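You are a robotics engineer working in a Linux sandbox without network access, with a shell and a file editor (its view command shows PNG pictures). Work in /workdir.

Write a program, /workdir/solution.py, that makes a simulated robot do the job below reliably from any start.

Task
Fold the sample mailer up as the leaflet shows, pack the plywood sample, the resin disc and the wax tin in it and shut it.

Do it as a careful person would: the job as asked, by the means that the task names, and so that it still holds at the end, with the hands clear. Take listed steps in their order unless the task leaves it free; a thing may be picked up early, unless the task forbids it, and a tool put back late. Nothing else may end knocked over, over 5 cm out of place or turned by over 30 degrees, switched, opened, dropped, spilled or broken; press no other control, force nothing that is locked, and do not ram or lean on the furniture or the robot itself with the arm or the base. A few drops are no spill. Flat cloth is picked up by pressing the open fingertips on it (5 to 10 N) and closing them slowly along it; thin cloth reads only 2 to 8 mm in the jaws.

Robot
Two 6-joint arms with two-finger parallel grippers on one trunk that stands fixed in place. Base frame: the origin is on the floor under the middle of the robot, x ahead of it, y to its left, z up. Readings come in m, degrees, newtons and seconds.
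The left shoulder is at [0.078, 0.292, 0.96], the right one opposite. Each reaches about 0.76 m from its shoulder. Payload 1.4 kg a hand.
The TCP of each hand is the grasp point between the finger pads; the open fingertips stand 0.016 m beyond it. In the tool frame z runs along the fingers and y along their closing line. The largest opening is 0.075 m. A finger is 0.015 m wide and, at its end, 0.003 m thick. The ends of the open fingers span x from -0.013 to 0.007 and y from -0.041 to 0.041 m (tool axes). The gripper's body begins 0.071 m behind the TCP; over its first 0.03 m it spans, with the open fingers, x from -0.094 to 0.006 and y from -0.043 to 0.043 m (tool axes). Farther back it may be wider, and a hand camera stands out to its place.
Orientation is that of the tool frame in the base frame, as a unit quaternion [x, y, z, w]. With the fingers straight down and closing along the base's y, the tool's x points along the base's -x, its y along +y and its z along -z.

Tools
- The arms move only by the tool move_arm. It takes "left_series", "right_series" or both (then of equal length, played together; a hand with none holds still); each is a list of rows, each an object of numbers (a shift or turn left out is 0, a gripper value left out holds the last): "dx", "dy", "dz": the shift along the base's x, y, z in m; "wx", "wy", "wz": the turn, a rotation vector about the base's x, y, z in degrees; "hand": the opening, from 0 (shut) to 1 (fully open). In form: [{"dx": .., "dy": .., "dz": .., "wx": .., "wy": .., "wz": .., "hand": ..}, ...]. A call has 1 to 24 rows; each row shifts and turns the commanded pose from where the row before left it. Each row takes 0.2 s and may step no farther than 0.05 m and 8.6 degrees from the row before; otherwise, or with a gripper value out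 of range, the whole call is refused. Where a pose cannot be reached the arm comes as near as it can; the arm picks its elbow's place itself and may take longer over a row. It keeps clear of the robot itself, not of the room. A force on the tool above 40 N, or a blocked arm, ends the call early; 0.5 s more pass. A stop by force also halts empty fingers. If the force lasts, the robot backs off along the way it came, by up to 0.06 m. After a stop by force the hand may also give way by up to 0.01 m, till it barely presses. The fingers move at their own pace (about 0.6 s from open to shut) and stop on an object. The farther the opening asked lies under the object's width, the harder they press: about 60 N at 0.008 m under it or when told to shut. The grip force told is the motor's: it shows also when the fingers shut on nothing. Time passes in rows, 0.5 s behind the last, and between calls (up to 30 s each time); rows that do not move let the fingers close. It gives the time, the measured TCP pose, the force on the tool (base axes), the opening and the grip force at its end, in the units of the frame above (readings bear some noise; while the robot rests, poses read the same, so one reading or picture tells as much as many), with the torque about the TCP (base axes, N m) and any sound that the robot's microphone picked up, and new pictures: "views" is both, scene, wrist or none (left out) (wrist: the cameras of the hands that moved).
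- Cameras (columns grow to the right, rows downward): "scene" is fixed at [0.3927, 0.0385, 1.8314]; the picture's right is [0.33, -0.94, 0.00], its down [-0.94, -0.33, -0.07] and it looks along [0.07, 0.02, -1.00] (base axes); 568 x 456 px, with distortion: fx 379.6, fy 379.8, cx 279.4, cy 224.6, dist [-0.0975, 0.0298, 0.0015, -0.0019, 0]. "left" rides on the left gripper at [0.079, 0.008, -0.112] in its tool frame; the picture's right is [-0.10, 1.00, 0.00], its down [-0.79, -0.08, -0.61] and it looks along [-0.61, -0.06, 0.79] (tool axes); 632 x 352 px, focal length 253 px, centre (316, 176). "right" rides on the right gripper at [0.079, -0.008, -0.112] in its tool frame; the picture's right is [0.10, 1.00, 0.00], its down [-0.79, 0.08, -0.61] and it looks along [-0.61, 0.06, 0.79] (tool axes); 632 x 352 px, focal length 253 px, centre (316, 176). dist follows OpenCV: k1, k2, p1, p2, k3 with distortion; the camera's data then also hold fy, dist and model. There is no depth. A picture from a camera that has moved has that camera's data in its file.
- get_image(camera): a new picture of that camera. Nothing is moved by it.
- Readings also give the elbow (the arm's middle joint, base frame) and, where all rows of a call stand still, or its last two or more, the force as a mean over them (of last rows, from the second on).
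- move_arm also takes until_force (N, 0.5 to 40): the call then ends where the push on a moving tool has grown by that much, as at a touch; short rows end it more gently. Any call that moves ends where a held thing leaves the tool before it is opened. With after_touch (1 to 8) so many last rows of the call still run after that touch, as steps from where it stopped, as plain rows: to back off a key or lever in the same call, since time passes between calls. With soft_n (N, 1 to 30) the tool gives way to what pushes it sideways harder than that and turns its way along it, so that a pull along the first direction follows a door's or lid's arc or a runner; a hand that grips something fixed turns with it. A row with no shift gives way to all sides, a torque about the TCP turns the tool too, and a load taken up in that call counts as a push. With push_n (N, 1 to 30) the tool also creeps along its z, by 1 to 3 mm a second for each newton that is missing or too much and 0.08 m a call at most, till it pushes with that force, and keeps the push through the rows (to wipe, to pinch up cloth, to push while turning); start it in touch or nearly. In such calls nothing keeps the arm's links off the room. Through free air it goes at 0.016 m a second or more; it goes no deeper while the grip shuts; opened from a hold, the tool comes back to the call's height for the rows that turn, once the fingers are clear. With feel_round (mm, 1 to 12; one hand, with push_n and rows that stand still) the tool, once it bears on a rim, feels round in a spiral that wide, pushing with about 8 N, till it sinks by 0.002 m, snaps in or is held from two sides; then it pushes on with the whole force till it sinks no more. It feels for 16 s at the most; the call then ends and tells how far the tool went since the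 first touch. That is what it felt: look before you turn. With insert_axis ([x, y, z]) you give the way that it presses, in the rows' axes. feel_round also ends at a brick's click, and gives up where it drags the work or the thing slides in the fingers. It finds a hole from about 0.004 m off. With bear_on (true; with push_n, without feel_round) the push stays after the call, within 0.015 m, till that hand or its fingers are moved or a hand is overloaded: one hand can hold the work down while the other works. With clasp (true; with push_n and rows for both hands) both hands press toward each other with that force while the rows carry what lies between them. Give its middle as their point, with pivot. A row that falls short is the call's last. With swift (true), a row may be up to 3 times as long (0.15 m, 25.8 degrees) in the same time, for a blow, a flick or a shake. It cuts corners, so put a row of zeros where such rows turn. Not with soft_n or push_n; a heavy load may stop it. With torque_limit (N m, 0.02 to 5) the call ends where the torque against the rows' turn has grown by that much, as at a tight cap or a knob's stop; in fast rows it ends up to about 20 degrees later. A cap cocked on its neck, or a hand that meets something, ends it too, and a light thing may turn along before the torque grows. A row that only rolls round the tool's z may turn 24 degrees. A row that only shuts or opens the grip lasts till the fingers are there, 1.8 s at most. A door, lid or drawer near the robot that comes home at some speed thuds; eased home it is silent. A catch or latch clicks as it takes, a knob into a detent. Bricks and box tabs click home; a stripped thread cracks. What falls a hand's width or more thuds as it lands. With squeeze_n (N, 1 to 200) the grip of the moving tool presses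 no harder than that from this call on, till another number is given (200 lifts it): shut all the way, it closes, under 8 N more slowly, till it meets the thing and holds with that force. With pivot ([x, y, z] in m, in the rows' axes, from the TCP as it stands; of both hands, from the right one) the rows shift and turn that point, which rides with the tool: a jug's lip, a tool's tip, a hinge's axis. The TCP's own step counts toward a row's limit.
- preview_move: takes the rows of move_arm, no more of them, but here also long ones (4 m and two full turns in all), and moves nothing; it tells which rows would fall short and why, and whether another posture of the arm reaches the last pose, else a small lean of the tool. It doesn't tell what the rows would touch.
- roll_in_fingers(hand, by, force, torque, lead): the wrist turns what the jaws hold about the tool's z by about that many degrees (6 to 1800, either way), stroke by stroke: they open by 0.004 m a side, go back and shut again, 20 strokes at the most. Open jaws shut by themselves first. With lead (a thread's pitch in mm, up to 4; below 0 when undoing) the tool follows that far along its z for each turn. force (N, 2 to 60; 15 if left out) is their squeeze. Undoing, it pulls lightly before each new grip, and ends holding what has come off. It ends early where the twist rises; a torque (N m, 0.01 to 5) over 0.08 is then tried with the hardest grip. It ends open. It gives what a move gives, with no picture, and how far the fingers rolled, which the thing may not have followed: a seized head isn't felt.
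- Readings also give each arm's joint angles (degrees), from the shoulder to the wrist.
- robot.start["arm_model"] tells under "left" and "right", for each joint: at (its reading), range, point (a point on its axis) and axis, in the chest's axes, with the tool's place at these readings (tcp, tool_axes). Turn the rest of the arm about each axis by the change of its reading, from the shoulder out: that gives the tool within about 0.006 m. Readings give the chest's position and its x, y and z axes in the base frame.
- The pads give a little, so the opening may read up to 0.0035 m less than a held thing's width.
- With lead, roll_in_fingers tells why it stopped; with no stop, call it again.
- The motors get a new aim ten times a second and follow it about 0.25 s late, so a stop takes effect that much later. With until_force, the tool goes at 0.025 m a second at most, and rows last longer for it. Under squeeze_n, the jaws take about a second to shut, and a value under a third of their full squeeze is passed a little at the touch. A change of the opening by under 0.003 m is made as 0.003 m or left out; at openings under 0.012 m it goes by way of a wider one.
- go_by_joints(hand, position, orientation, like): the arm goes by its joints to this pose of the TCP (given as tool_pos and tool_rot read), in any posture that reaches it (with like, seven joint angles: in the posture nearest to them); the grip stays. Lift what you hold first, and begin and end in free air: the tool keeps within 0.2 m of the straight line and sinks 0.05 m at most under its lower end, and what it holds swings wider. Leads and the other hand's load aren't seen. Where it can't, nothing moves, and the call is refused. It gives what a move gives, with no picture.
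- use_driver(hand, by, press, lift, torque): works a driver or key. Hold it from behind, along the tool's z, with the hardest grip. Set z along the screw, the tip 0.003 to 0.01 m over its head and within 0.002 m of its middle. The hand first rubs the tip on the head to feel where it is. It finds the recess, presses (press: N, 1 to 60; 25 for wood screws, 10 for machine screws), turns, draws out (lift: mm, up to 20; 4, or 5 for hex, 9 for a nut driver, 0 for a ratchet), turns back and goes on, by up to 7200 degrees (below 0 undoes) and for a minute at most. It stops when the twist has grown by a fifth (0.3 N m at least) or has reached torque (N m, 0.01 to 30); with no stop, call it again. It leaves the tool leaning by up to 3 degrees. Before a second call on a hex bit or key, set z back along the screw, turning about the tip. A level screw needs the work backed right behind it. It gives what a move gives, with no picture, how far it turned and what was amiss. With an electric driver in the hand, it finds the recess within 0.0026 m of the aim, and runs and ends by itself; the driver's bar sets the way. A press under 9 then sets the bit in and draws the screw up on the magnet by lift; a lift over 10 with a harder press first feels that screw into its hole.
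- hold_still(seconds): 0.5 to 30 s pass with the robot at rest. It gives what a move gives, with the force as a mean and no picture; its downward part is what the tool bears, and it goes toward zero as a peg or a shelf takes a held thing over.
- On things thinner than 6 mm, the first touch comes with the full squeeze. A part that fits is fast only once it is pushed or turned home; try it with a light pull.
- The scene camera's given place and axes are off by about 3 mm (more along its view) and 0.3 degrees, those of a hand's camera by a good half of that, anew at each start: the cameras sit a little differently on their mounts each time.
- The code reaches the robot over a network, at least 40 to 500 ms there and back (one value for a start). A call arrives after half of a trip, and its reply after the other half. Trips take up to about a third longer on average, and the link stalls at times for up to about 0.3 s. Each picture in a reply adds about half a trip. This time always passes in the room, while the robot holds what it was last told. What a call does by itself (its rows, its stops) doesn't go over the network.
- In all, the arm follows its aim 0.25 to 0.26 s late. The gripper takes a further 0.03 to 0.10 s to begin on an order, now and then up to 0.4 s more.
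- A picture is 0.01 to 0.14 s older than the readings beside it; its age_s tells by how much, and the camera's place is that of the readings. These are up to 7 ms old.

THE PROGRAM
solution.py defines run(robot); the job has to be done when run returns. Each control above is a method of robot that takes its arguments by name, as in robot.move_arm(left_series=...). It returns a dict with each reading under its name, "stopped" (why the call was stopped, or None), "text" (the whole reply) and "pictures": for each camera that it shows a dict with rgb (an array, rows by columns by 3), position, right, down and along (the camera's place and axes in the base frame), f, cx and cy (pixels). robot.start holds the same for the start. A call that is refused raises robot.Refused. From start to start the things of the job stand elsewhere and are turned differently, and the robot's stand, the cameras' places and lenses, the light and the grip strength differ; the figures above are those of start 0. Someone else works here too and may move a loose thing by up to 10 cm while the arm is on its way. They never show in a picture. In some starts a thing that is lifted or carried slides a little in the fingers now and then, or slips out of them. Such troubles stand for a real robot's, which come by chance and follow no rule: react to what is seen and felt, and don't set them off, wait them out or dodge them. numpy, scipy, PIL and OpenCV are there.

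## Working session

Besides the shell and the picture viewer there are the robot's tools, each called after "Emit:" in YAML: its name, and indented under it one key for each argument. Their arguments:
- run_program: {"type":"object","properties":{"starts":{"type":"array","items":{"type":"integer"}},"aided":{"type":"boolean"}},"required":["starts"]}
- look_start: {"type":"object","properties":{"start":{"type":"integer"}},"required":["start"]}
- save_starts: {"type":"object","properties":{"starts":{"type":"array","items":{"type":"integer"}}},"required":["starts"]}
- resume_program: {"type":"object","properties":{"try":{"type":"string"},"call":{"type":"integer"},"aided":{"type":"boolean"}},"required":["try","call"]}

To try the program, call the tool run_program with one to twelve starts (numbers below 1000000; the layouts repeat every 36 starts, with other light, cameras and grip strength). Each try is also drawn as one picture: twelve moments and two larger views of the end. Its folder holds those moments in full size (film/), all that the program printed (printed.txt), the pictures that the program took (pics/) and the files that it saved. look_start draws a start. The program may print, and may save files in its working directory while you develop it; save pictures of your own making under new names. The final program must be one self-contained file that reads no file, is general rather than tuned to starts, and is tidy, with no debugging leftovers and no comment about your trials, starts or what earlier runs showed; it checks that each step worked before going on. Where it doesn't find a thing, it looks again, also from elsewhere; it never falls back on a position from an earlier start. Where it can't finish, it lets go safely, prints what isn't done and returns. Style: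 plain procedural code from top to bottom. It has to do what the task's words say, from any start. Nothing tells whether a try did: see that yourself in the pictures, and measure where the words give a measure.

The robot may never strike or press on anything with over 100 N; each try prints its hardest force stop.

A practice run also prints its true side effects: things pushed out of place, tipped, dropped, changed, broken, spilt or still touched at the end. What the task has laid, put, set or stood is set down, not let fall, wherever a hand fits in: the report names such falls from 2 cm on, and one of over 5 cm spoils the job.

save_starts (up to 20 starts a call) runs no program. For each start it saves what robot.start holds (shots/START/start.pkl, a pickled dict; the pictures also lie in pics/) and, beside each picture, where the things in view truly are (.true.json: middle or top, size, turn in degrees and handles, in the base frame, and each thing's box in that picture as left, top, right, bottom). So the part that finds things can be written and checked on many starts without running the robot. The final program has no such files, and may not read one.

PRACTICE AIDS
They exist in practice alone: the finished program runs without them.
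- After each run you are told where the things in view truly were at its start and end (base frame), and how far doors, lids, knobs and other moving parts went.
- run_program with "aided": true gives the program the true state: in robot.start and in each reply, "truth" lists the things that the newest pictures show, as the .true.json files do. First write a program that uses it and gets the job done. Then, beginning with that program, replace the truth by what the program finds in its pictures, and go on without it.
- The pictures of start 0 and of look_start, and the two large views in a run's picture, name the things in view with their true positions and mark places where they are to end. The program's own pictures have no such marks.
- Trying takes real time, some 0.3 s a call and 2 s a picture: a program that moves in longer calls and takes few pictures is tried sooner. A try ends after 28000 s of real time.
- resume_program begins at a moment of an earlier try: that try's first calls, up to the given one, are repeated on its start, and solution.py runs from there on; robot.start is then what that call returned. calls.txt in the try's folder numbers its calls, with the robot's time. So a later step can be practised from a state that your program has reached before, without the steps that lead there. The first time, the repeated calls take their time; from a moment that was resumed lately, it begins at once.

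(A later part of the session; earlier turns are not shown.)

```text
Stopped because the front wall does not lift. Not done: creasing the front and back walls; standing them up; folding in the left ears; folding in the right ears; locking the side walls; packing the samples; folding the wings and the flap; shutting the lid.

start 0: the program ran to its end; ended at 933 s after 742 calls; force stops 0; side effects: none; picture: runs/067_start0/film.png
truly, at the start (base frame, m): sample mailer middle [0.485, 0.105, 0.741], turned -11.0 degrees; plywood sample middle [0.366, -0.074, 0.749], turned -64.0 degrees; sample mailer inside top [0.486, 0.109, 0.743], turned -11.0 degrees; resin disc middle [0.378, -0.205, 0.748], turned -20.0 degrees; wax tin middle [0.426, 0.418, 0.749], turned 174.0 degrees; sample mailer left front ear middle [0.358, 0.055, 0.741], turned to -0.0 degrees (shut 90.0, open 0.0); sample mailer left inner wall middle [0.298, 0.142, 0.741], turned to -0.0 degrees (shut 90.0, open 0.0); sample mailer left wall top middle [0.328, 0.136, 0.741], turned to -0.0 degrees (shut 90.0, open 0.0); sample mailer left outer wall middle [0.36, 0.13, 0.741], turned to -0.0 degrees (shut 90.0, open 0.0); sample mailer front wall middle [0.471, 0.031, 0.741], turned to 0.0 degrees (shut 90.0, open 0.0); sample mailer left back ear middle [0.387, 0.2, 0.741], turned to 0.0 degrees (shut 90.0, open 0.0); sample mailer left lid wing middle [0.408, 0.272, 0.741], turned to 0.0 degrees (shut 90.0, open 0.0); sample mailer back wall middle [0.5, 0.18, 0.741], turned to -0.0 degrees (shut 90.0, open 0.0); sample mailer lid middle [0.514, 0.252, 0.741], turned to -0.0 degrees (shut 90.0, open 0.0); sample mailer right front ear middle [0.584, 0.011, 0.741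], turned to -0.0 degrees (shut 90.0, open 0.0); sample mailer tuck flap middle [0.527, 0.321, 0.741], turned to -0.0 degrees (shut 90.0, open 0.0)
truly, at the end (base frame, m): sample mailer left wall top middle [0.403, 0.111, 0.799], turned to 94.6 degrees (shut 90.0, open 0.0); sample mailer left outer wall middle [0.402, 0.114, 0.771], turned to 89.5 degrees (shut 90.0, open 0.0); sample mailer left inner wall middle [0.403, 0.107, 0.771], turned to 84.7 degrees (shut 90.0, open 0.0); sample mailer left lid wing middle [0.405, 0.102, 0.776], turned to 92.2 degrees (shut 90.0, open 0.0); sample mailer right wall top middle [0.413, -0.08, 0.799], turned to 94.4 degrees (shut 90.0, open 0.0); sample mailer right outer wall middle [0.414, -0.083, 0.771], turned to 89.5 degrees (shut 90.0, open 0.0); sample mailer right inner wall middle [0.413, -0.076, 0.771], turned to 84.9 degrees (shut 90.0, open 0.0); sample mailer lid middle [0.408, 0.016, 0.797], turned to 91.5 degrees (shut 90.0, open 0.0); sample mailer front wall middle [0.361, 0.013, 0.77], turned to 89.1 degrees (shut 90.0, open 0.0); sample mailer back wall middle [0.454, 0.018, 0.771], turned to 91.3 degrees (shut 90.0, open 0.0)
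truly, parts that move: sample mailer left front ear turns from 90 (shut) to 0 (open) degrees: -0 at the start, -11.4 to 159.8 on the way, 89.4 at the end; sample mailer left inner wall turns from 90 (shut) to 0 (open) degrees: -0 at the start, -1.3 to 111.8 on the way, 84.7 at the end; sample mailer left wall top turns from 90 (shut) to 0 (open) degrees: -0 at the start, -0.1 to 155.6 on the way, 94.6 at the end; sample mailer left outer wall turns from 90 (shut) to 0 (open) degrees: -0 at the start, -0.1 to 90.4 on the way, 89.5 at the end; sample mailer front wall turns from 90 (shut) to 0 (open) degrees: 0 at the start, 0 to 140.3 on the way, 89.1 at the end; sample mailer left back ear turns from 90 (shut) to 0 (open) degrees: 0 at the start, -1.1 to 145.9 on the way, 89.4 at the end; sample mailer left lid wing turns from 90 (shut) to 0 (open) degrees: 0 at the start, -0.1 to 162.9 on the way, 92.2 at the end; sample mailer back wall turns from 90 (shut) to 0 (open) degrees: -0 at the start, -0.8 to 91.4 on the way, 91.3 at the end
The mailer is folded, packed and shut.

start 3: the program ran to its end; ended at 944 s after 778 calls; force stops 0; side effects: none; picture: runs/067_start3/film.png
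truly, at the start (base frame, m): sample mailer middle [0.315, 0.242, 0.741], turned -143.0 degrees; plywood sample middle [0.308, -0.16, 0.749], turned 3.0 degrees; sample mailer inside top [0.317, 0.239, 0.743], turned -143.0 degrees; resin disc middle [0.554, 0.016, 0.748], turned -111.0 degrees; wax tin middle [0.34, 0.456, 0.749], turned -57.0 degrees; sample mailer left front ear middle [0.362, 0.37, 0.741], turned to -0.0 degrees (shut 90.0, open 0.0); sample mailer right lid wing middle [0.318, 0.058, 0.741], turned to 0.0 degrees (shut 90.0, open 0.0); sample mailer front wall middle [0.27, 0.302, 0.741], turned to 0.0 degrees (shut 90.0, open 0.0); sample mailer left outer wall middle [0.417, 0.318, 0.741], turned to -0.0 degrees (shut 90.0, open 0.0); sample mailer right back ear middle [0.267, 0.114, 0.741], turned to 0.0 degrees (shut 90.0, open 0.0); sample mailer left wall top middle [0.443, 0.338, 0.741], turned to -0.0 degrees (shut 90.0, open 0.0); sample mailer left inner wall middle [0.468, 0.357, 0.741], turned to -0.0 degrees (shut 90.0, open 0.0); sample mailer left back ear middle [0.451, 0.252, 0.741], turned to 0.0 degrees (shut 90.0, open 0.0); sample mailer right wall top middle [0.187, 0.146, 0.741], turned to -0.0 degrees (shut 90.0, open 0.0); sample mailer right inner wall middle [0.162, 0.127, 0.741], turned to -0.0 degrees (shut 90.0, open 0.0); sample mailer back wall middle [0.36, 0.181, 0.741], turned to -0.0 degrees (shut 90.0, open 0.0)
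truly, at the end (base frame, m): sample mailer middle [0.4, -0.004, 0.741], turned -90.0 degrees; sample mailer left wall top middle [0.4, 0.092, 0.8], turned to 87.3 degrees (shut 90.0, open 0.0); sample mailer right wall top middle [0.4, -0.099, 0.799], turned to 94.1 degrees (shut 90.0, open 0.0); sample mailer right outer wall middle [0.4, -0.102, 0.771], turned to 89.5 degrees (shut 90.0, open 0.0); sample mailer left outer wall middle [0.4, 0.095, 0.771], turned to 89.5 degrees (shut 90.0, open 0.0); sample mailer left inner wall middle [0.4, 0.088, 0.772], turned to 91.9 degrees (shut 90.0, open 0.0); sample mailer right inner wall middle [0.4, -0.095, 0.771], turned to 85.2 degrees (shut 90.0, open 0.0); sample mailer left lid wing middle [0.402, 0.082, 0.777], turned to 93.0 degrees (shut 90.0, open 0.0); sample mailer lid middle [0.4, -0.004, 0.797], turned to 91.3 degrees (shut 90.0, open 0.0); sample mailer front wall middle [0.353, -0.004, 0.77], turned to 89.1 degrees (shut 90.0, open 0.0)
truly, parts that move: sample mailer left front ear turns from 90 (shut) to 0 (open) degrees: -0 at the start, -10.6 to 155 on the way, 89.4 at the end; sample mailer right lid wing turns from 90 (shut) to 0 (open) degrees: 0 at the start, -0.9 to 166.2 on the way, 95.4 at the end; sample mailer front wall turns from 90 (shut) to 0 (open) degrees: 0 at the start, 0 to 139.9 on the way, 89.1 at the end; sample mailer left outer wall turns from 90 (shut) to 0 (open) degrees: -0 at the start, -0.1 to 90.4 on the way, 89.5 at the end; sample mailer right back ear turns from 90 (shut) to 0 (open) degrees: 0 at the start, -6.2 to 149.8 on the way, 89.4 at the end; sample mailer left wall top turns from 90 (shut) to 0 (open) degrees: -0 at the start, -0.1 to 154.6 on the way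, 87.3 at the end; sample mailer left inner wall turns from 90 (shut) to 0 (open) degrees: -0 at the start, -1.3 to 111.7 on the way, 91.9 at the end; sample mailer left back ear turns from 90 (shut) to 0 (open) degrees: 0 at the start, -1 to 149.2 on the way, 89.4 at the end
The mailer is folded, packed and shut.

start 7: the program ran to its end; ended at 994 s after 861 calls; force stops 0; side effects: none; picture: runs/067_start7/film.png
truly, at the start (base frame, m): sample mailer middle [0.392, 0.149, 0.741], turned 164.0 degrees; plywood sample middle [0.346, -0.206, 0.749], turned 147.0 degrees; sample mailer inside top [0.391, 0.145, 0.743], turned 164.0 degrees; resin disc middle [0.506, -0.222, 0.748], turned -4.0 degrees; wax tin middle [0.302, 0.323, 0.749], turned 29.0 degrees; sample mailer tuck flap middle [0.332, -0.063, 0.741], turned to -0.0 degrees (shut 90.0, open 0.0); sample mailer right lid wing middle [0.248, 0.035, 0.741], turned to 0.0 degrees (shut 90.0, open 0.0); sample mailer lid middle [0.351, 0.005, 0.741], turned to -0.0 degrees (shut 90.0, open 0.0); sample mailer right back ear middle [0.261, 0.109, 0.741], turned to 0.0 degrees (shut 90.0, open 0.0); sample mailer right outer wall middle [0.269, 0.183, 0.741], turned to -0.0 degrees (shut 90.0, open 0.0); sample mailer right wall top middle [0.238, 0.192, 0.741], turned to -0.0 degrees (shut 90.0, open 0.0); sample mailer back wall middle [0.371, 0.076, 0.741], turned to -0.0 degrees (shut 90.0, open 0.0); sample mailer right inner wall middle [0.208, 0.201, 0.741], turned to -0.0 degrees (shut 90.0, open 0.0); sample mailer right front ear middle [0.302, 0.251, 0.741], turned to -0.0 degrees (shut 90.0, open 0.0); sample mailer left lid wing middle [0.455, -0.024, 0.741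], turned to 0.0 degrees (shut 90.0, open 0.0); sample mailer front wall middle [0.413, 0.221, 0.741], turned to 0.0 degrees (shut 90.0, open 0.0)
truly, at the end (base frame, m): sample mailer middle [0.401, 0.012, 0.741], turned -82.0 degrees; sample mailer left wall top middle [0.388, 0.107, 0.799], turned to 94.6 degrees (shut 90.0, open 0.0); sample mailer left outer wall middle [0.388, 0.11, 0.771], turned to 89.5 degrees (shut 90.0, open 0.0); sample mailer right wall top middle [0.415, -0.082, 0.799], turned to 94.0 degrees (shut 90.0, open 0.0); sample mailer left inner wall middle [0.389, 0.103, 0.771], turned to 84.7 degrees (shut 90.0, open 0.0); sample mailer left lid wing middle [0.391, 0.096, 0.777], turned to 96.5 degrees (shut 90.0, open 0.0); sample mailer right outer wall middle [0.415, -0.085, 0.771], turned to 89.5 degrees (shut 90.0, open 0.0); sample mailer right inner wall middle [0.414, -0.078, 0.771], turned to 85.3 degrees (shut 90.0, open 0.0); sample mailer lid middle [0.402, 0.012, 0.797], turned to 91.5 degrees (shut 90.0, open 0.0); sample mailer front wall middle [0.355, 0.006, 0.77], turned to 89.1 degrees (shut 90.0, open 0.0); sample mailer tuck flap middle [0.358, 0.006, 0.769], turned to 88.1 degrees (shut 90.0, open 0.0)
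truly, parts that move: sample mailer tuck flap turns from 90 (shut) to 0 (open) degrees: -0 at the start, -4.3 to 136.3 on the way, 88.1 at the end; sample mailer right lid wing turns from 90 (shut) to 0 (open) degrees: 0 at the start, -1.4 to 163.5 on the way, 94 at the end; sample mailer lid turns from 90 (shut) to 0 (open) degrees: -0 at the start, -13 to 91.5 on the way, 91.5 at the end; sample mailer right back ear turns from 90 (shut) to 0 (open) degrees: 0 at the start, -6 to 150.9 on the way, 89.4 at the end; sample mailer right outer wall turns from 90 (shut) to 0 (open) degrees: -0 at the start, -0.2 to 90.4 on the way, 89.5 at the end; sample mailer right wall top turns from 90 (shut) to 0 (open) degrees: -0 at the start, -0 to 99.9 on the way, 94 at the end; sample mailer back wall turns from 90 (shut) to 0 (open) degrees: -0 at the start, -0.1 to 91.4 on the way, 91.3 at the end; sample mailer right inner wall turns from 90 (shut) to 0 (open) degrees: -0 at the start, -0 to 111.3 on the way, 85.3 at the end
The mailer is folded, packed and shut.

start 15: the program ran to its end; ended at 885 s after 729 calls; force stops 0; side effects: none; picture: runs/067_start15/film.png
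truly, at the start (base frame, m): sample mailer middle [0.393, 0.075, 0.741], turned -89.0 degrees; plywood sample middle [0.452, -0.227, 0.749], turned -45.0 degrees; sample mailer inside top [0.397, 0.075, 0.743], turned -89.0 degrees; resin disc middle [0.531, -0.104, 0.748], turned 92.0 degrees; wax tin middle [0.273, 0.337, 0.749], turned 83.0 degrees; sample mailer right front ear middle [0.32, -0.041, 0.741], turned to -0.0 degrees (shut 90.0, open 0.0); sample mailer left front ear middle [0.318, 0.189, 0.741], turned to -0.0 degrees (shut 90.0, open 0.0); sample mailer left outer wall middle [0.392, 0.202, 0.741], turned to -0.0 degrees (shut 90.0, open 0.0); sample mailer right outer wall middle [0.394, -0.053, 0.741], turned to -0.0 degrees (shut 90.0, open 0.0); sample mailer right wall top middle [0.395, -0.085, 0.741], turned to -0.0 degrees (shut 90.0, open 0.0); sample mailer left wall top middle [0.392, 0.235, 0.741], turned to -0.0 degrees (shut 90.0, open 0.0); sample mailer right inner wall middle [0.395, -0.116, 0.741], turned to -0.0 degrees (shut 90.0, open 0.0); sample mailer front wall middle [0.318, 0.074, 0.741], turned to 0.0 degrees (shut 90.0, open 0.0); sample mailer left inner wall middle [0.391, 0.266, 0.741], turned to -0.0 degrees (shut 90.0, open 0.0); sample mailer left back ear middle [0.466, 0.191, 0.741], turned to 0.0 degrees (shut 90.0, open 0.0); sample mailer back wall middle [0.469, 0.076, 0.741], turned to -0.0 degrees (shut 90.0, open 0.0)
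truly, at the end (base frame, m): sample mailer left wall top middle [0.407, 0.108, 0.799], turned to 94.5 degrees (shut 90.0, open 0.0); sample mailer left outer wall middle [0.407, 0.111, 0.771], turned to 89.5 degrees (shut 90.0, open 0.0); sample mailer left inner wall middle [0.407, 0.104, 0.771], turned to 84.7 degrees (shut 90.0, open 0.0); sample mailer left lid wing middle [0.408, 0.099, 0.777], turned to 93.5 degrees (shut 90.0, open 0.0); sample mailer right wall top middle [0.409, -0.082, 0.799], turned to 94.8 degrees (shut 90.0, open 0.0); sample mailer right outer wall middle [0.409, -0.086, 0.771], turned to 89.5 degrees (shut 90.0, open 0.0); sample mailer right inner wall middle [0.409, -0.078, 0.771], turned to 84.4 degrees (shut 90.0, open 0.0); sample mailer right lid wing middle [0.411, -0.072, 0.777], turned to 94.6 degrees (shut 90.0, open 0.0); sample mailer lid middle [0.408, 0.013, 0.797], turned to 91.3 degrees (shut 90.0, open 0.0); sample mailer front wall middle [0.361, 0.012, 0.77], turned to 89.1 degrees (shut 90.0, open 0.0); sample mailer back wall middle [0.454, 0.014, 0.771], turned to 91.3 degrees (shut 90.0, open 0.0)
truly, parts that move: sample mailer right front ear turns from 90 (shut) to 0 (open) degrees: -0 at the start, -13.8 to 161.7 on the way, 89.4 at the end; sample mailer left front ear turns from 90 (shut) to 0 (open) degrees: -0 at the start, -13.8 to 171.3 on the way, 89.4 at the end; sample mailer left outer wall turns from 90 (shut) to 0 (open) degrees: -0 at the start, -0.1 to 90.4 on the way, 89.5 at the end; sample mailer right outer wall turns from 90 (shut) to 0 (open) degrees: -0 at the start, -0.2 to 90.4 on the way, 89.5 at the end; sample mailer right wall top turns from 90 (shut) to 0 (open) degrees: -0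 at the start, -0 to 98.6 on the way, 94.8 at the end; sample mailer left wall top turns from 90 (shut) to 0 (open) degrees: -0 at the start, -0 to 152.4 on the way, 94.5 at the end; sample mailer right inner wall turns from 90 (shut) to 0 (open) degrees: -0 at the start, -1.8 to 111.3 on the way, 84.4 at the end; sample mailer front wall turns from 90 (shut) to 0 (open) degrees: 0 at the start, -0.1 to 141.4 on the way, 89.1 at the end
The mailer is folded, packed and shut.

start 24: the program ran to its end; ended at 781 s after 722 calls; force stops 0; side effects: none; picture: runs/067_start24/film.png
truly, at the start (base frame, m): sample mailer middle [0.365, 0.074, 0.741], turned -101.0 degrees; plywood sample middle [0.468, -0.169, 0.749], turned 126.0 degrees; sample mailer inside top [0.369, 0.073, 0.743], turned -101.0 degrees; resin disc middle [0.562, -0.133, 0.748], turned 36.0 degrees; wax tin middle [0.417, 0.427, 0.749], turned 79.0 degrees; sample mailer left front ear middle [0.315, 0.201, 0.741], turned to -0.0 degrees (shut 90.0, open 0.0); sample mailer front wall middle [0.291, 0.089, 0.741], turned to 0.0 degrees (shut 90.0, open 0.0); sample mailer left outer wall middle [0.39, 0.199, 0.741], turned to -0.0 degrees (shut 90.0, open 0.0); sample mailer left wall top middle [0.396, 0.231, 0.741], turned to -0.0 degrees (shut 90.0, open 0.0); sample mailer left inner wall middle [0.402, 0.262, 0.741], turned to -0.0 degrees (shut 90.0, open 0.0); sample mailer left back ear middle [0.46, 0.172, 0.741], turned to 0.0 degrees (shut 90.0, open 0.0); sample mailer back wall middle [0.439, 0.059, 0.741], turned to -0.0 degrees (shut 90.0, open 0.0); sample mailer right front ear middle [0.27, -0.024, 0.741], turned to -0.0 degrees (shut 90.0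, open 0.0); sample mailer right outer wall middle [0.34, -0.051, 0.741], turned to -0.0 degrees (shut 90.0, open 0.0); sample mailer right back ear middle [0.415, -0.053, 0.741], turned to 0.0 degrees (shut 90.0, open 0.0); sample mailer right wall top middle [0.333, -0.083, 0.741], turned to -0.0 degrees (shut 90.0, open 0.0)
truly, at the end (base frame, m): sample mailer middle [0.405, 0.011, 0.741], turned -92.0 degrees; sample mailer left wall top middle [0.408, 0.106, 0.799], turned to 94.5 degrees (shut 90.0, open 0.0); sample mailer left outer wall middle [0.408, 0.109, 0.771], turned to 89.5 degrees (shut 90.0, open 0.0); sample mailer left inner wall middle [0.408, 0.102, 0.771], turned to 84.8 degrees (shut 90.0, open 0.0); sample mailer right wall top middle [0.402, -0.084, 0.799], turned to 94.4 degrees (shut 90.0, open 0.0); sample mailer left lid wing middle [0.41, 0.097, 0.777], turned to 93.5 degrees (shut 90.0, open 0.0); sample mailer right outer wall middle [0.402, -0.088, 0.771], turned to 89.5 degrees (shut 90.0, open 0.0); sample mailer right inner wall middle [0.402, -0.08, 0.771], turned to 84.9 degrees (shut 90.0, open 0.0); sample mailer lid middle [0.405, 0.011, 0.797], turned to 91.5 degrees (shut 90.0, open 0.0); sample mailer front wall middle [0.358, 0.012, 0.77], turned to 89.1 degrees (shut 90.0, open 0.0); sample mailer tuck flap middle [0.361, 0.012, 0.769], turned to 88.1 degrees (shut 90.0, open 0.0); sample mailer back wall middle [0.451, 0.009, 0.771], turned to 91.3 degrees (shut 90.0, open 0.0)
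truly, parts that move: sample mailer left front ear turns from 90 (shut) to 0 (open) degrees: -0 at the start, -12.5 to 157.8 on the way, 89.4 at the end; sample mailer front wall turns from 90 (shut) to 0 (open) degrees: 0 at the start, 0 to 140.8 on the way, 89.1 at the end; sample mailer left outer wall turns from 90 (shut) to 0 (open) degrees: -0 at the start, -0.1 to 90.4 on the way, 89.5 at the end; sample mailer left wall top turns from 90 (shut) to 0 (open) degrees: -0 at the start, -0 to 155 on the way, 94.5 at the end; sample mailer left inner wall turns from 90 (shut) to 0 (open) degrees: -0 at the start, -1.7 to 111.7 on the way, 84.8 at the end; sample mailer left back ear turns from 90 (shut) to 0 (open) degrees: 0 at the start, -1.1 to 147 on the way, 89.4 at the end; sample mailer back wall turns from 90 (shut) to 0 (open) degrees: -0 at the start, -0.2 to 91.4 on the way, 91.3 at the end; sample mailer right front ear turns from 90 (shut) to 0 (open) degrees: -0 at the start, -12.5 to 163.4 on the way, 89.4 at the end
The mailer is folded, packed and shut.

start 30: the program ran to its end; ended at 892 s after 756 calls; force stops 0; side effects: none; picture: runs/067_start30/film.png
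truly, at the start (base frame, m): sample mailer middle [0.362, 0.096, 0.741], turned -79.0 degrees; plywood sample middle [0.4, -0.255, 0.749], turned 89.0 degrees; sample mailer inside top [0.366, 0.096, 0.743], turned -79.0 degrees; resin disc middle [0.489, -0.114, 0.748], turned -72.0 degrees; wax tin middle [0.237, 0.3, 0.749], turned -102.0 degrees; sample mailer right front ear middle [0.313, -0.032, 0.741], turned to -0.0 degrees (shut 90.0, open 0.0); sample mailer left back ear middle [0.412, 0.223, 0.741], turned to 0.0 degrees (shut 90.0, open 0.0); sample mailer left outer wall middle [0.337, 0.221, 0.741], turned to -0.0 degrees (shut 90.0, open 0.0); sample mailer left wall top middle [0.331, 0.252, 0.741], turned to -0.0 degrees (shut 90.0, open 0.0); sample mailer right wall top middle [0.394, -0.061, 0.741], turned to -0.0 degrees (shut 90.0, open 0.0); sample mailer right outer wall middle [0.388, -0.029, 0.741], turned to -0.0 degrees (shut 90.0, open 0.0); sample mailer right inner wall middle [0.4, -0.092, 0.741], turned to -0.0 degrees (shut 90.0, open 0.0); sample mailer left inner wall middle [0.325, 0.283, 0.741], turned to -0.0 degrees (shut 90.0, open 0.0); sample mailer left lid wing middle [0.487, 0.231, 0.741], turned to 0.0 degrees (shut 90.0, open 0.0); sample mailer back wall middle [0.437, 0.111, 0.741], turned to -0.0 degrees (shut 90.0, open 0.0); sample mailer left front ear middle [0.267, 0.194, 0.741], turned to -0.0 degrees (shut 90.0, open 0.0)
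truly, at the end (base frame, m): sample mailer left wall top middle [0.415, 0.116, 0.799], turned to 94.5 degrees (shut 90.0, open 0.0); sample mailer left outer wall middle [0.415, 0.12, 0.771], turned to 89.5 degrees (shut 90.0, open 0.0); sample mailer left inner wall middle [0.415, 0.113, 0.771], turned to 84.8 degrees (shut 90.0, open 0.0); sample mailer left lid wing middle [0.417, 0.107, 0.777], turned to 93.2 degrees (shut 90.0, open 0.0); sample mailer right wall top middle [0.417, -0.074, 0.799], turned to 94.3 degrees (shut 90.0, open 0.0); sample mailer right outer wall middle [0.417, -0.077, 0.771], turned to 89.5 degrees (shut 90.0, open 0.0); sample mailer right inner wall middle [0.417, -0.07, 0.771], turned to 85.0 degrees (shut 90.0, open 0.0); sample mailer right lid wing middle [0.419, -0.064, 0.776], turned to 94.4 degrees (shut 90.0, open 0.0); sample mailer lid middle [0.416, 0.021, 0.797], turned to 91.5 degrees (shut 90.0, open 0.0); sample mailer front wall middle [0.369, 0.021, 0.77], turned to 89.1 degrees (shut 90.0, open 0.0); sample mailer back wall middle [0.462, 0.022, 0.771], turned to 91.3 degrees (shut 90.0, open 0.0)
truly, parts that move: sample mailer right front ear turns from 90 (shut) to 0 (open) degrees: -0 at the start, -10.6 to 162.8 on the way, 89.4 at the end; sample mailer left back ear turns from 90 (shut) to 0 (open) degrees: 0 at the start, -1 to 144.6 on the way, 89.4 at the end; sample mailer left outer wall turns from 90 (shut) to 0 (open) degrees: -0 at the start, -0.1 to 90.4 on the way, 89.5 at the end; sample mailer left wall top turns from 90 (shut) to 0 (open) degrees: -0 at the start, -0 to 153.7 on the way, 94.5 at the end; sample mailer right wall top turns from 90 (shut) to 0 (open) degrees: -0 at the start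, -0 to 153.4 on the way, 94.3 at the end; sample mailer right outer wall turns from 90 (shut) to 0 (open) degrees: -0 at the start, -0.2 to 90.4 on the way, 89.5 at the end; sample mailer right inner wall turns from 90 (shut) to 0 (open) degrees: -0 at the start, -1.7 to 112 on the way, 85 at the end; sample mailer left inner wall turns from 90 (shut) to 0 (open) degrees: -0 at the start, -1.3 to 111.9 on the way, 84.8 at the end
The mailer is folded, packed and shut.

start 12: the program ran to its end; ended at 1500 s after 1114 calls; force stops 0; side effects: none; picture: runs/067_start12/film.png
truly, at the start (base frame, m): sample mailer middle [0.41, 0.075, 0.741], turned -158.0 degrees; plywood sample middle [0.284, -0.331, 0.749], turned -171.0 degrees; sample mailer inside top [0.412, 0.072, 0.743], turned -158.0 degrees; resin disc middle [0.325, -0.234, 0.748], turned -9.0 degrees; wax tin middle [0.298, 0.228, 0.749], turned -36.0 degrees; sample mailer right front ear middle [0.276, 0.101, 0.741], turned to -0.0 degrees (shut 90.0, open 0.0); sample mailer right lid wing middle [0.366, -0.103, 0.741], turned to 0.0 degrees (shut 90.0, open 0.0); sample mailer right outer wall middle [0.292, 0.027, 0.741], turned to -0.0 degrees (shut 90.0, open 0.0); sample mailer right wall top middle [0.262, 0.015, 0.741], turned to -0.0 degrees (shut 90.0, open 0.0); sample mailer right inner wall middle [0.233, 0.003, 0.741], turned to -0.0 degrees (shut 90.0, open 0.0); sample mailer right back ear middle [0.331, -0.036, 0.741], turned to 0.0 degrees (shut 90.0, open 0.0); sample mailer front wall middle [0.382, 0.145, 0.741], turned to 0.0 degrees (shut 90.0, open 0.0); sample mailer lid middle [0.466, -0.063, 0.741], turned to -0.0 degrees (shut 90.0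, open 0.0); sample mailer tuck flap middle [0.493, -0.128, 0.741], turned to -0.0 degrees (shut 90.0, open 0.0); sample mailer back wall middle [0.439, 0.005, 0.741], turned to -0.0 degrees (shut 90.0, open 0.0); sample mailer left front ear middle [0.489, 0.187, 0.741], turned to -0.0 degrees (shut 90.0, open 0.0)
truly, at the end (base frame, m): sample mailer middle [0.406, 0.015, 0.741], turned -92.0 degrees; plywood sample middle [0.407, -0.037, 0.752], turned -93.0 degrees; sample mailer inside top [0.41, 0.015, 0.743], turned -92.0 degrees; resin disc middle [0.431, 0.072, 0.751], turned -71.0 degrees; wax tin middle [0.398, 0.026, 0.752], turned 35.0 degrees; sample mailer left wall top middle [0.41, 0.111, 0.8], turned to 81.9 degrees (shut 90.0, open 0.0); sample mailer left outer wall middle [0.41, 0.114, 0.771], turned to 89.5 degrees (shut 90.0, open 0.0); sample mailer left inner wall middle [0.41, 0.107, 0.772], turned to 97.3 degrees (shut 90.0, open 0.0); sample mailer left lid wing middle [0.469, 0.096, 0.845], turned to 101.3 degrees (shut 90.0, open 0.0); sample mailer right wall top middle [0.402, -0.08, 0.8], turned to 89.1 degrees (shut 90.0, open 0.0); sample mailer left back ear middle [0.446, 0.109, 0.774], turned to 89.2 degrees (shut 90.0, open 0.0); sample mailer right outer wall middle [0.402, -0.083, 0.771], turned to 89.5 degrees (shut 90.0, open 0.0); sample mailer right lid wing middle [0.461, -0.071, 0.845], turned to 98.5 degrees (shut 90.0, open 0.0); sample mailer right inner wall middle [0.402, -0.076, 0.771], turned to 90.2 degrees (shut 90.0, open 0.0); sample mailer right back ear middle [0.438, -0.081, 0.774], turned to 89.2 degrees (shut 90.0, open 0.0); sample mailer front wall middle [0.36, 0.018, 0.77], turned to 90.3 degrees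 (shut 90.0, open 0.0)
truly, parts that move: sample mailer right front ear turns from 90 (shut) to 0 (open) degrees: -0 at the start, -11.9 to 161 on the way, 89.4 at the end; sample mailer right lid wing turns from 90 (shut) to 0 (open) degrees: 0 at the start, -2.9 to 166.2 on the way, 98.5 at the end; sample mailer right outer wall turns from 90 (shut) to 0 (open) degrees: -0 at the start, -0.2 to 90.4 on the way, 89.5 at the end; sample mailer right wall top turns from 90 (shut) to 0 (open) degrees: -0 at the start, -0.1 to 152.1 on the way, 89.1 at the end; sample mailer right inner wall turns from 90 (shut) to 0 (open) degrees: -0 at the start, -0.5 to 112.8 on the way, 90.2 at the end; sample mailer right back ear turns from 90 (shut) to 0 (open) degrees: 0 at the start, -5.8 to 154.7 on the way, 89.2 at the end; sample mailer front wall turns from 90 (shut) to 0 (open) degrees: 0 at the start, -0.1 to 140.5 on the way, 90.3 at the end; sample mailer lid turns from 90 (shut) to 0 (open) degrees: -0 at the start, -0.2 to 14.5 on the way, 0.7 at the end
Stopped because the flap does not stay bent. Not done: folding the wings and the flap; shutting the lid.

start 5: the program ran to its end; ended at 850 s after 739 calls; force stops 0; side effects: none; picture: runs/067_start5/film.png
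truly, at the start (base frame, m): sample mailer middle [0.472, -0.044, 0.741], turned -69.0 degrees; plywood sample middle [0.647, -0.245, 0.749], turned -121.0 degrees; sample mailer inside top [0.476, -0.042, 0.743], turned -69.0 degrees; resin disc middle [0.371, -0.272, 0.748], turned 118.0 degrees; wax tin middle [0.526, 0.275, 0.749], turned 158.0 degrees; sample mailer left front ear middle [0.363, 0.038, 0.741], turned to -0.0 degrees (shut 90.0, open 0.0); sample mailer left inner wall middle [0.405, 0.136, 0.741], turned to -0.0 degrees (shut 90.0, open 0.0); sample mailer left wall top middle [0.416, 0.106, 0.741], turned to -0.0 degrees (shut 90.0, open 0.0); sample mailer left outer wall middle [0.427, 0.076, 0.741], turned to -0.0 degrees (shut 90.0, open 0.0); sample mailer right front ear middle [0.443, -0.177, 0.741], turned to -0.0 degrees (shut 90.0, open 0.0); sample mailer front wall middle [0.402, -0.07, 0.741], turned to 0.0 degrees (shut 90.0, open 0.0); sample mailer left back ear middle [0.501, 0.09, 0.741], turned to 0.0 degrees (shut 90.0, open 0.0); sample mailer right outer wall middle [0.517, -0.163, 0.741], turned to -0.0 degrees (shut 90.0, open 0.0); sample mailer right wall top middle [0.528, -0.193, 0.741], turned to -0.0 degrees (shut 90.0, open 0.0); sample mailer right inner wall middle [0.539, -0.223, 0.741], turned to -0.0 degrees (shut 90.0, open 0.0); sample mailer left lid wing middle [0.574, 0.11, 0.741], turned to 0.0 degrees (shut 90.0, open 0.0)
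truly, at the end (base frame, m): sample mailer left wall top middle [0.429, 0.109, 0.799], turned to 94.4 degrees (shut 90.0, open 0.0); sample mailer left outer wall middle [0.429, 0.112, 0.771], turned to 89.5 degrees (shut 90.0, open 0.0); sample mailer left inner wall middle [0.429, 0.105, 0.771], turned to 84.9 degrees (shut 90.0, open 0.0); sample mailer left lid wing middle [0.431, 0.1, 0.777], turned to 93.6 degrees (shut 90.0, open 0.0); sample mailer right wall top middle [0.431, -0.081, 0.799], turned to 94.1 degrees (shut 90.0, open 0.0); sample mailer right outer wall middle [0.431, -0.085, 0.771], turned to 89.5 degrees (shut 90.0, open 0.0); sample mailer right inner wall middle [0.431, -0.077, 0.771], turned to 85.2 degrees (shut 90.0, open 0.0); sample mailer right lid wing middle [0.433, -0.072, 0.776], turned to 93.4 degrees (shut 90.0, open 0.0); sample mailer lid middle [0.43, 0.014, 0.797], turned to 91.5 degrees (shut 90.0, open 0.0); sample mailer front wall middle [0.383, 0.013, 0.77], turned to 89.1 degrees (shut 90.0, open 0.0); sample mailer back wall middle [0.476, 0.015, 0.771], turned to 91.3 degrees (shut 90.0, open 0.0)
truly, parts that move: sample mailer left front ear turns from 90 (shut) to 0 (open) degrees: -0 at the start, -11.3 to 163.2 on the way, 89.4 at the end; sample mailer left inner wall turns from 90 (shut) to 0 (open) degrees: -0 at the start, -0.8 to 112.9 on the way, 84.9 at the end; sample mailer left wall top turns from 90 (shut) to 0 (open) degrees: -0 at the start, -0 to 155.6 on the way, 94.4 at the end; sample mailer left outer wall turns from 90 (shut) to 0 (open) degrees: -0 at the start, -0.1 to 90.4 on the way, 89.5 at the end; sample mailer right front ear turns from 90 (shut) to 0 (open) degrees: -0 at the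 start, -11.3 to 169.1 on the way, 89.4 at the end; sample mailer front wall turns from 90 (shut) to 0 (open) degrees: 0 at the start, 0 to 140.2 on the way, 89.1 at the end; sample mailer left back ear turns from 90 (shut) to 0 (open) degrees: 0 at the start, -1 to 146.6 on the way, 89.4 at the end; sample mailer right outer wall turns from 90 (shut) to 0 (open) degrees: -0 at the start, -0.2 to 90.4 on the way, 89.5 at the end
The mailer is folded, packed and shut.

start 18: the program ran to its end; ended at 1850 s after 1386 calls; force stops 0; side effects: none; picture: runs/067_start18/film.png
truly, at the start (base frame, m): sample mailer middle [0.422, 0.082, 0.741], turned -45.0 degrees; plywood sample middle [0.304, -0.176, 0.749], turned -133.0 degrees; sample mailer inside top [0.425, 0.085, 0.743], turned -45.0 degrees; resin disc middle [0.402, -0.172, 0.748], turned -59.0 degrees; wax tin middle [0.31, 0.343, 0.749], turned 15.0 degrees; sample mailer left wall top middle [0.308, 0.195, 0.741], turned to -0.0 degrees (shut 90.0, open 0.0); sample mailer left inner wall middle [0.286, 0.217, 0.741], turned to -0.0 degrees (shut 90.0, open 0.0); sample mailer left outer wall middle [0.331, 0.172, 0.741], turned to -0.0 degrees (shut 90.0, open 0.0); sample mailer left back ear middle [0.392, 0.216, 0.741], turned to 0.0 degrees (shut 90.0, open 0.0); sample mailer left front ear middle [0.288, 0.111, 0.741], turned to -0.0 degrees (shut 90.0, open 0.0); sample mailer left lid wing middle [0.45, 0.264, 0.741], turned to 0.0 degrees (shut 90.0, open 0.0); sample mailer back wall middle [0.475, 0.136, 0.741], turned to -0.0 degrees (shut 90.0, open 0.0); sample mailer front wall middle [0.369, 0.029, 0.741], turned to 0.0 degrees (shut 90.0, open 0.0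); sample mailer lid middle [0.527, 0.189, 0.741], turned to -0.0 degrees (shut 90.0, open 0.0); sample mailer tuck flap middle [0.577, 0.239, 0.741], turned to -0.0 degrees (shut 90.0, open 0.0); sample mailer right front ear middle [0.452, -0.051, 0.741], turned to -0.0 degrees (shut 90.0, open 0.0)
truly, at the end (base frame, m): sample mailer middle [0.432, 0.025, 0.741], turned -83.0 degrees; plywood sample middle [0.392, -0.403, 0.749], turned -88.0 degrees; sample mailer inside top [0.436, 0.026, 0.743], turned -83.0 degrees; resin disc middle [0.523, -0.402, 0.748], turned -96.0 degrees; wax tin middle [0.328, 0.408, 0.749], turned 27.0 degrees; sample mailer left wall top middle [0.414, 0.174, 0.767], turned to 102.7 degrees (shut 90.0, open 0.0); sample mailer left lid wing middle [0.461, 0.136, 0.844], turned to 23.5 degrees (shut 90.0, open 0.0); sample mailer left inner wall middle [0.417, 0.147, 0.757], turned to 79.8 degrees (shut 90.0, open 0.0); sample mailer left outer wall middle [0.417, 0.149, 0.753], turned to 22.7 degrees (shut 90.0, open 0.0); sample mailer left front ear middle [0.394, 0.115, 0.769], turned to 94.0 degrees (shut 90.0, open 0.0); sample mailer left back ear middle [0.448, 0.122, 0.77], turned to 91.7 degrees (shut 90.0, open 0.0); sample mailer right wall top middle [0.443, -0.069, 0.799], turned to 94.8 degrees (shut 90.0, open 0.0); sample mailer right lid wing middle [0.496, -0.076, 0.844], turned to -0.5 degrees (shut 90.0, open 0.0); sample mailer right outer wall middle [0.444, -0.073, 0.771], turned to 89.5 degrees (shut 90.0, open 0.0); sample mailer right inner wall middle [0.443, -0.066, 0.771], turned to 84.5 degrees (shut 90.0, open 0.0); sample mailer right back ear middle [0.471, -0.066, 0.77], turned to 89.4 degrees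 (shut 90.0, open 0.0)
truly, parts that move: sample mailer left wall top turns from 90 (shut) to 0 (open) degrees: -0 at the start, -0 to 155.2 on the way, 102.7 at the end; sample mailer left inner wall turns from 90 (shut) to 0 (open) degrees: -0 at the start, -1.5 to 112.7 on the way, 79.8 at the end; sample mailer left outer wall turns from 90 (shut) to 0 (open) degrees: -0 at the start, -0.1 to 90.4 on the way, 22.7 at the end; sample mailer left back ear turns from 90 (shut) to 0 (open) degrees: 0 at the start, -1 to 145.9 on the way, 91.7 at the end; sample mailer left front ear turns from 90 (shut) to 0 (open) degrees: -0 at the start, -8.3 to 167.5 on the way, 94 at the end; sample mailer left lid wing turns from 90 (shut) to 0 (open) degrees: 0 at the start, 0 to 57.9 on the way, 23.5 at the end; sample mailer back wall turns from 90 (shut) to 0 (open) degrees: -0 at the start, -0.4 to 88.9 on the way, 88 at the end; sample mailer front wall turns from 90 (shut) to 0 (open) degrees: 0 at the start, 0 to 138.8 on the way, 89.4 at the end
Stopped because a side wall's tab does not click into its slot. Not done: locking the side walls; packing the samples; folding the wings and the flap; shutting the lid.
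```

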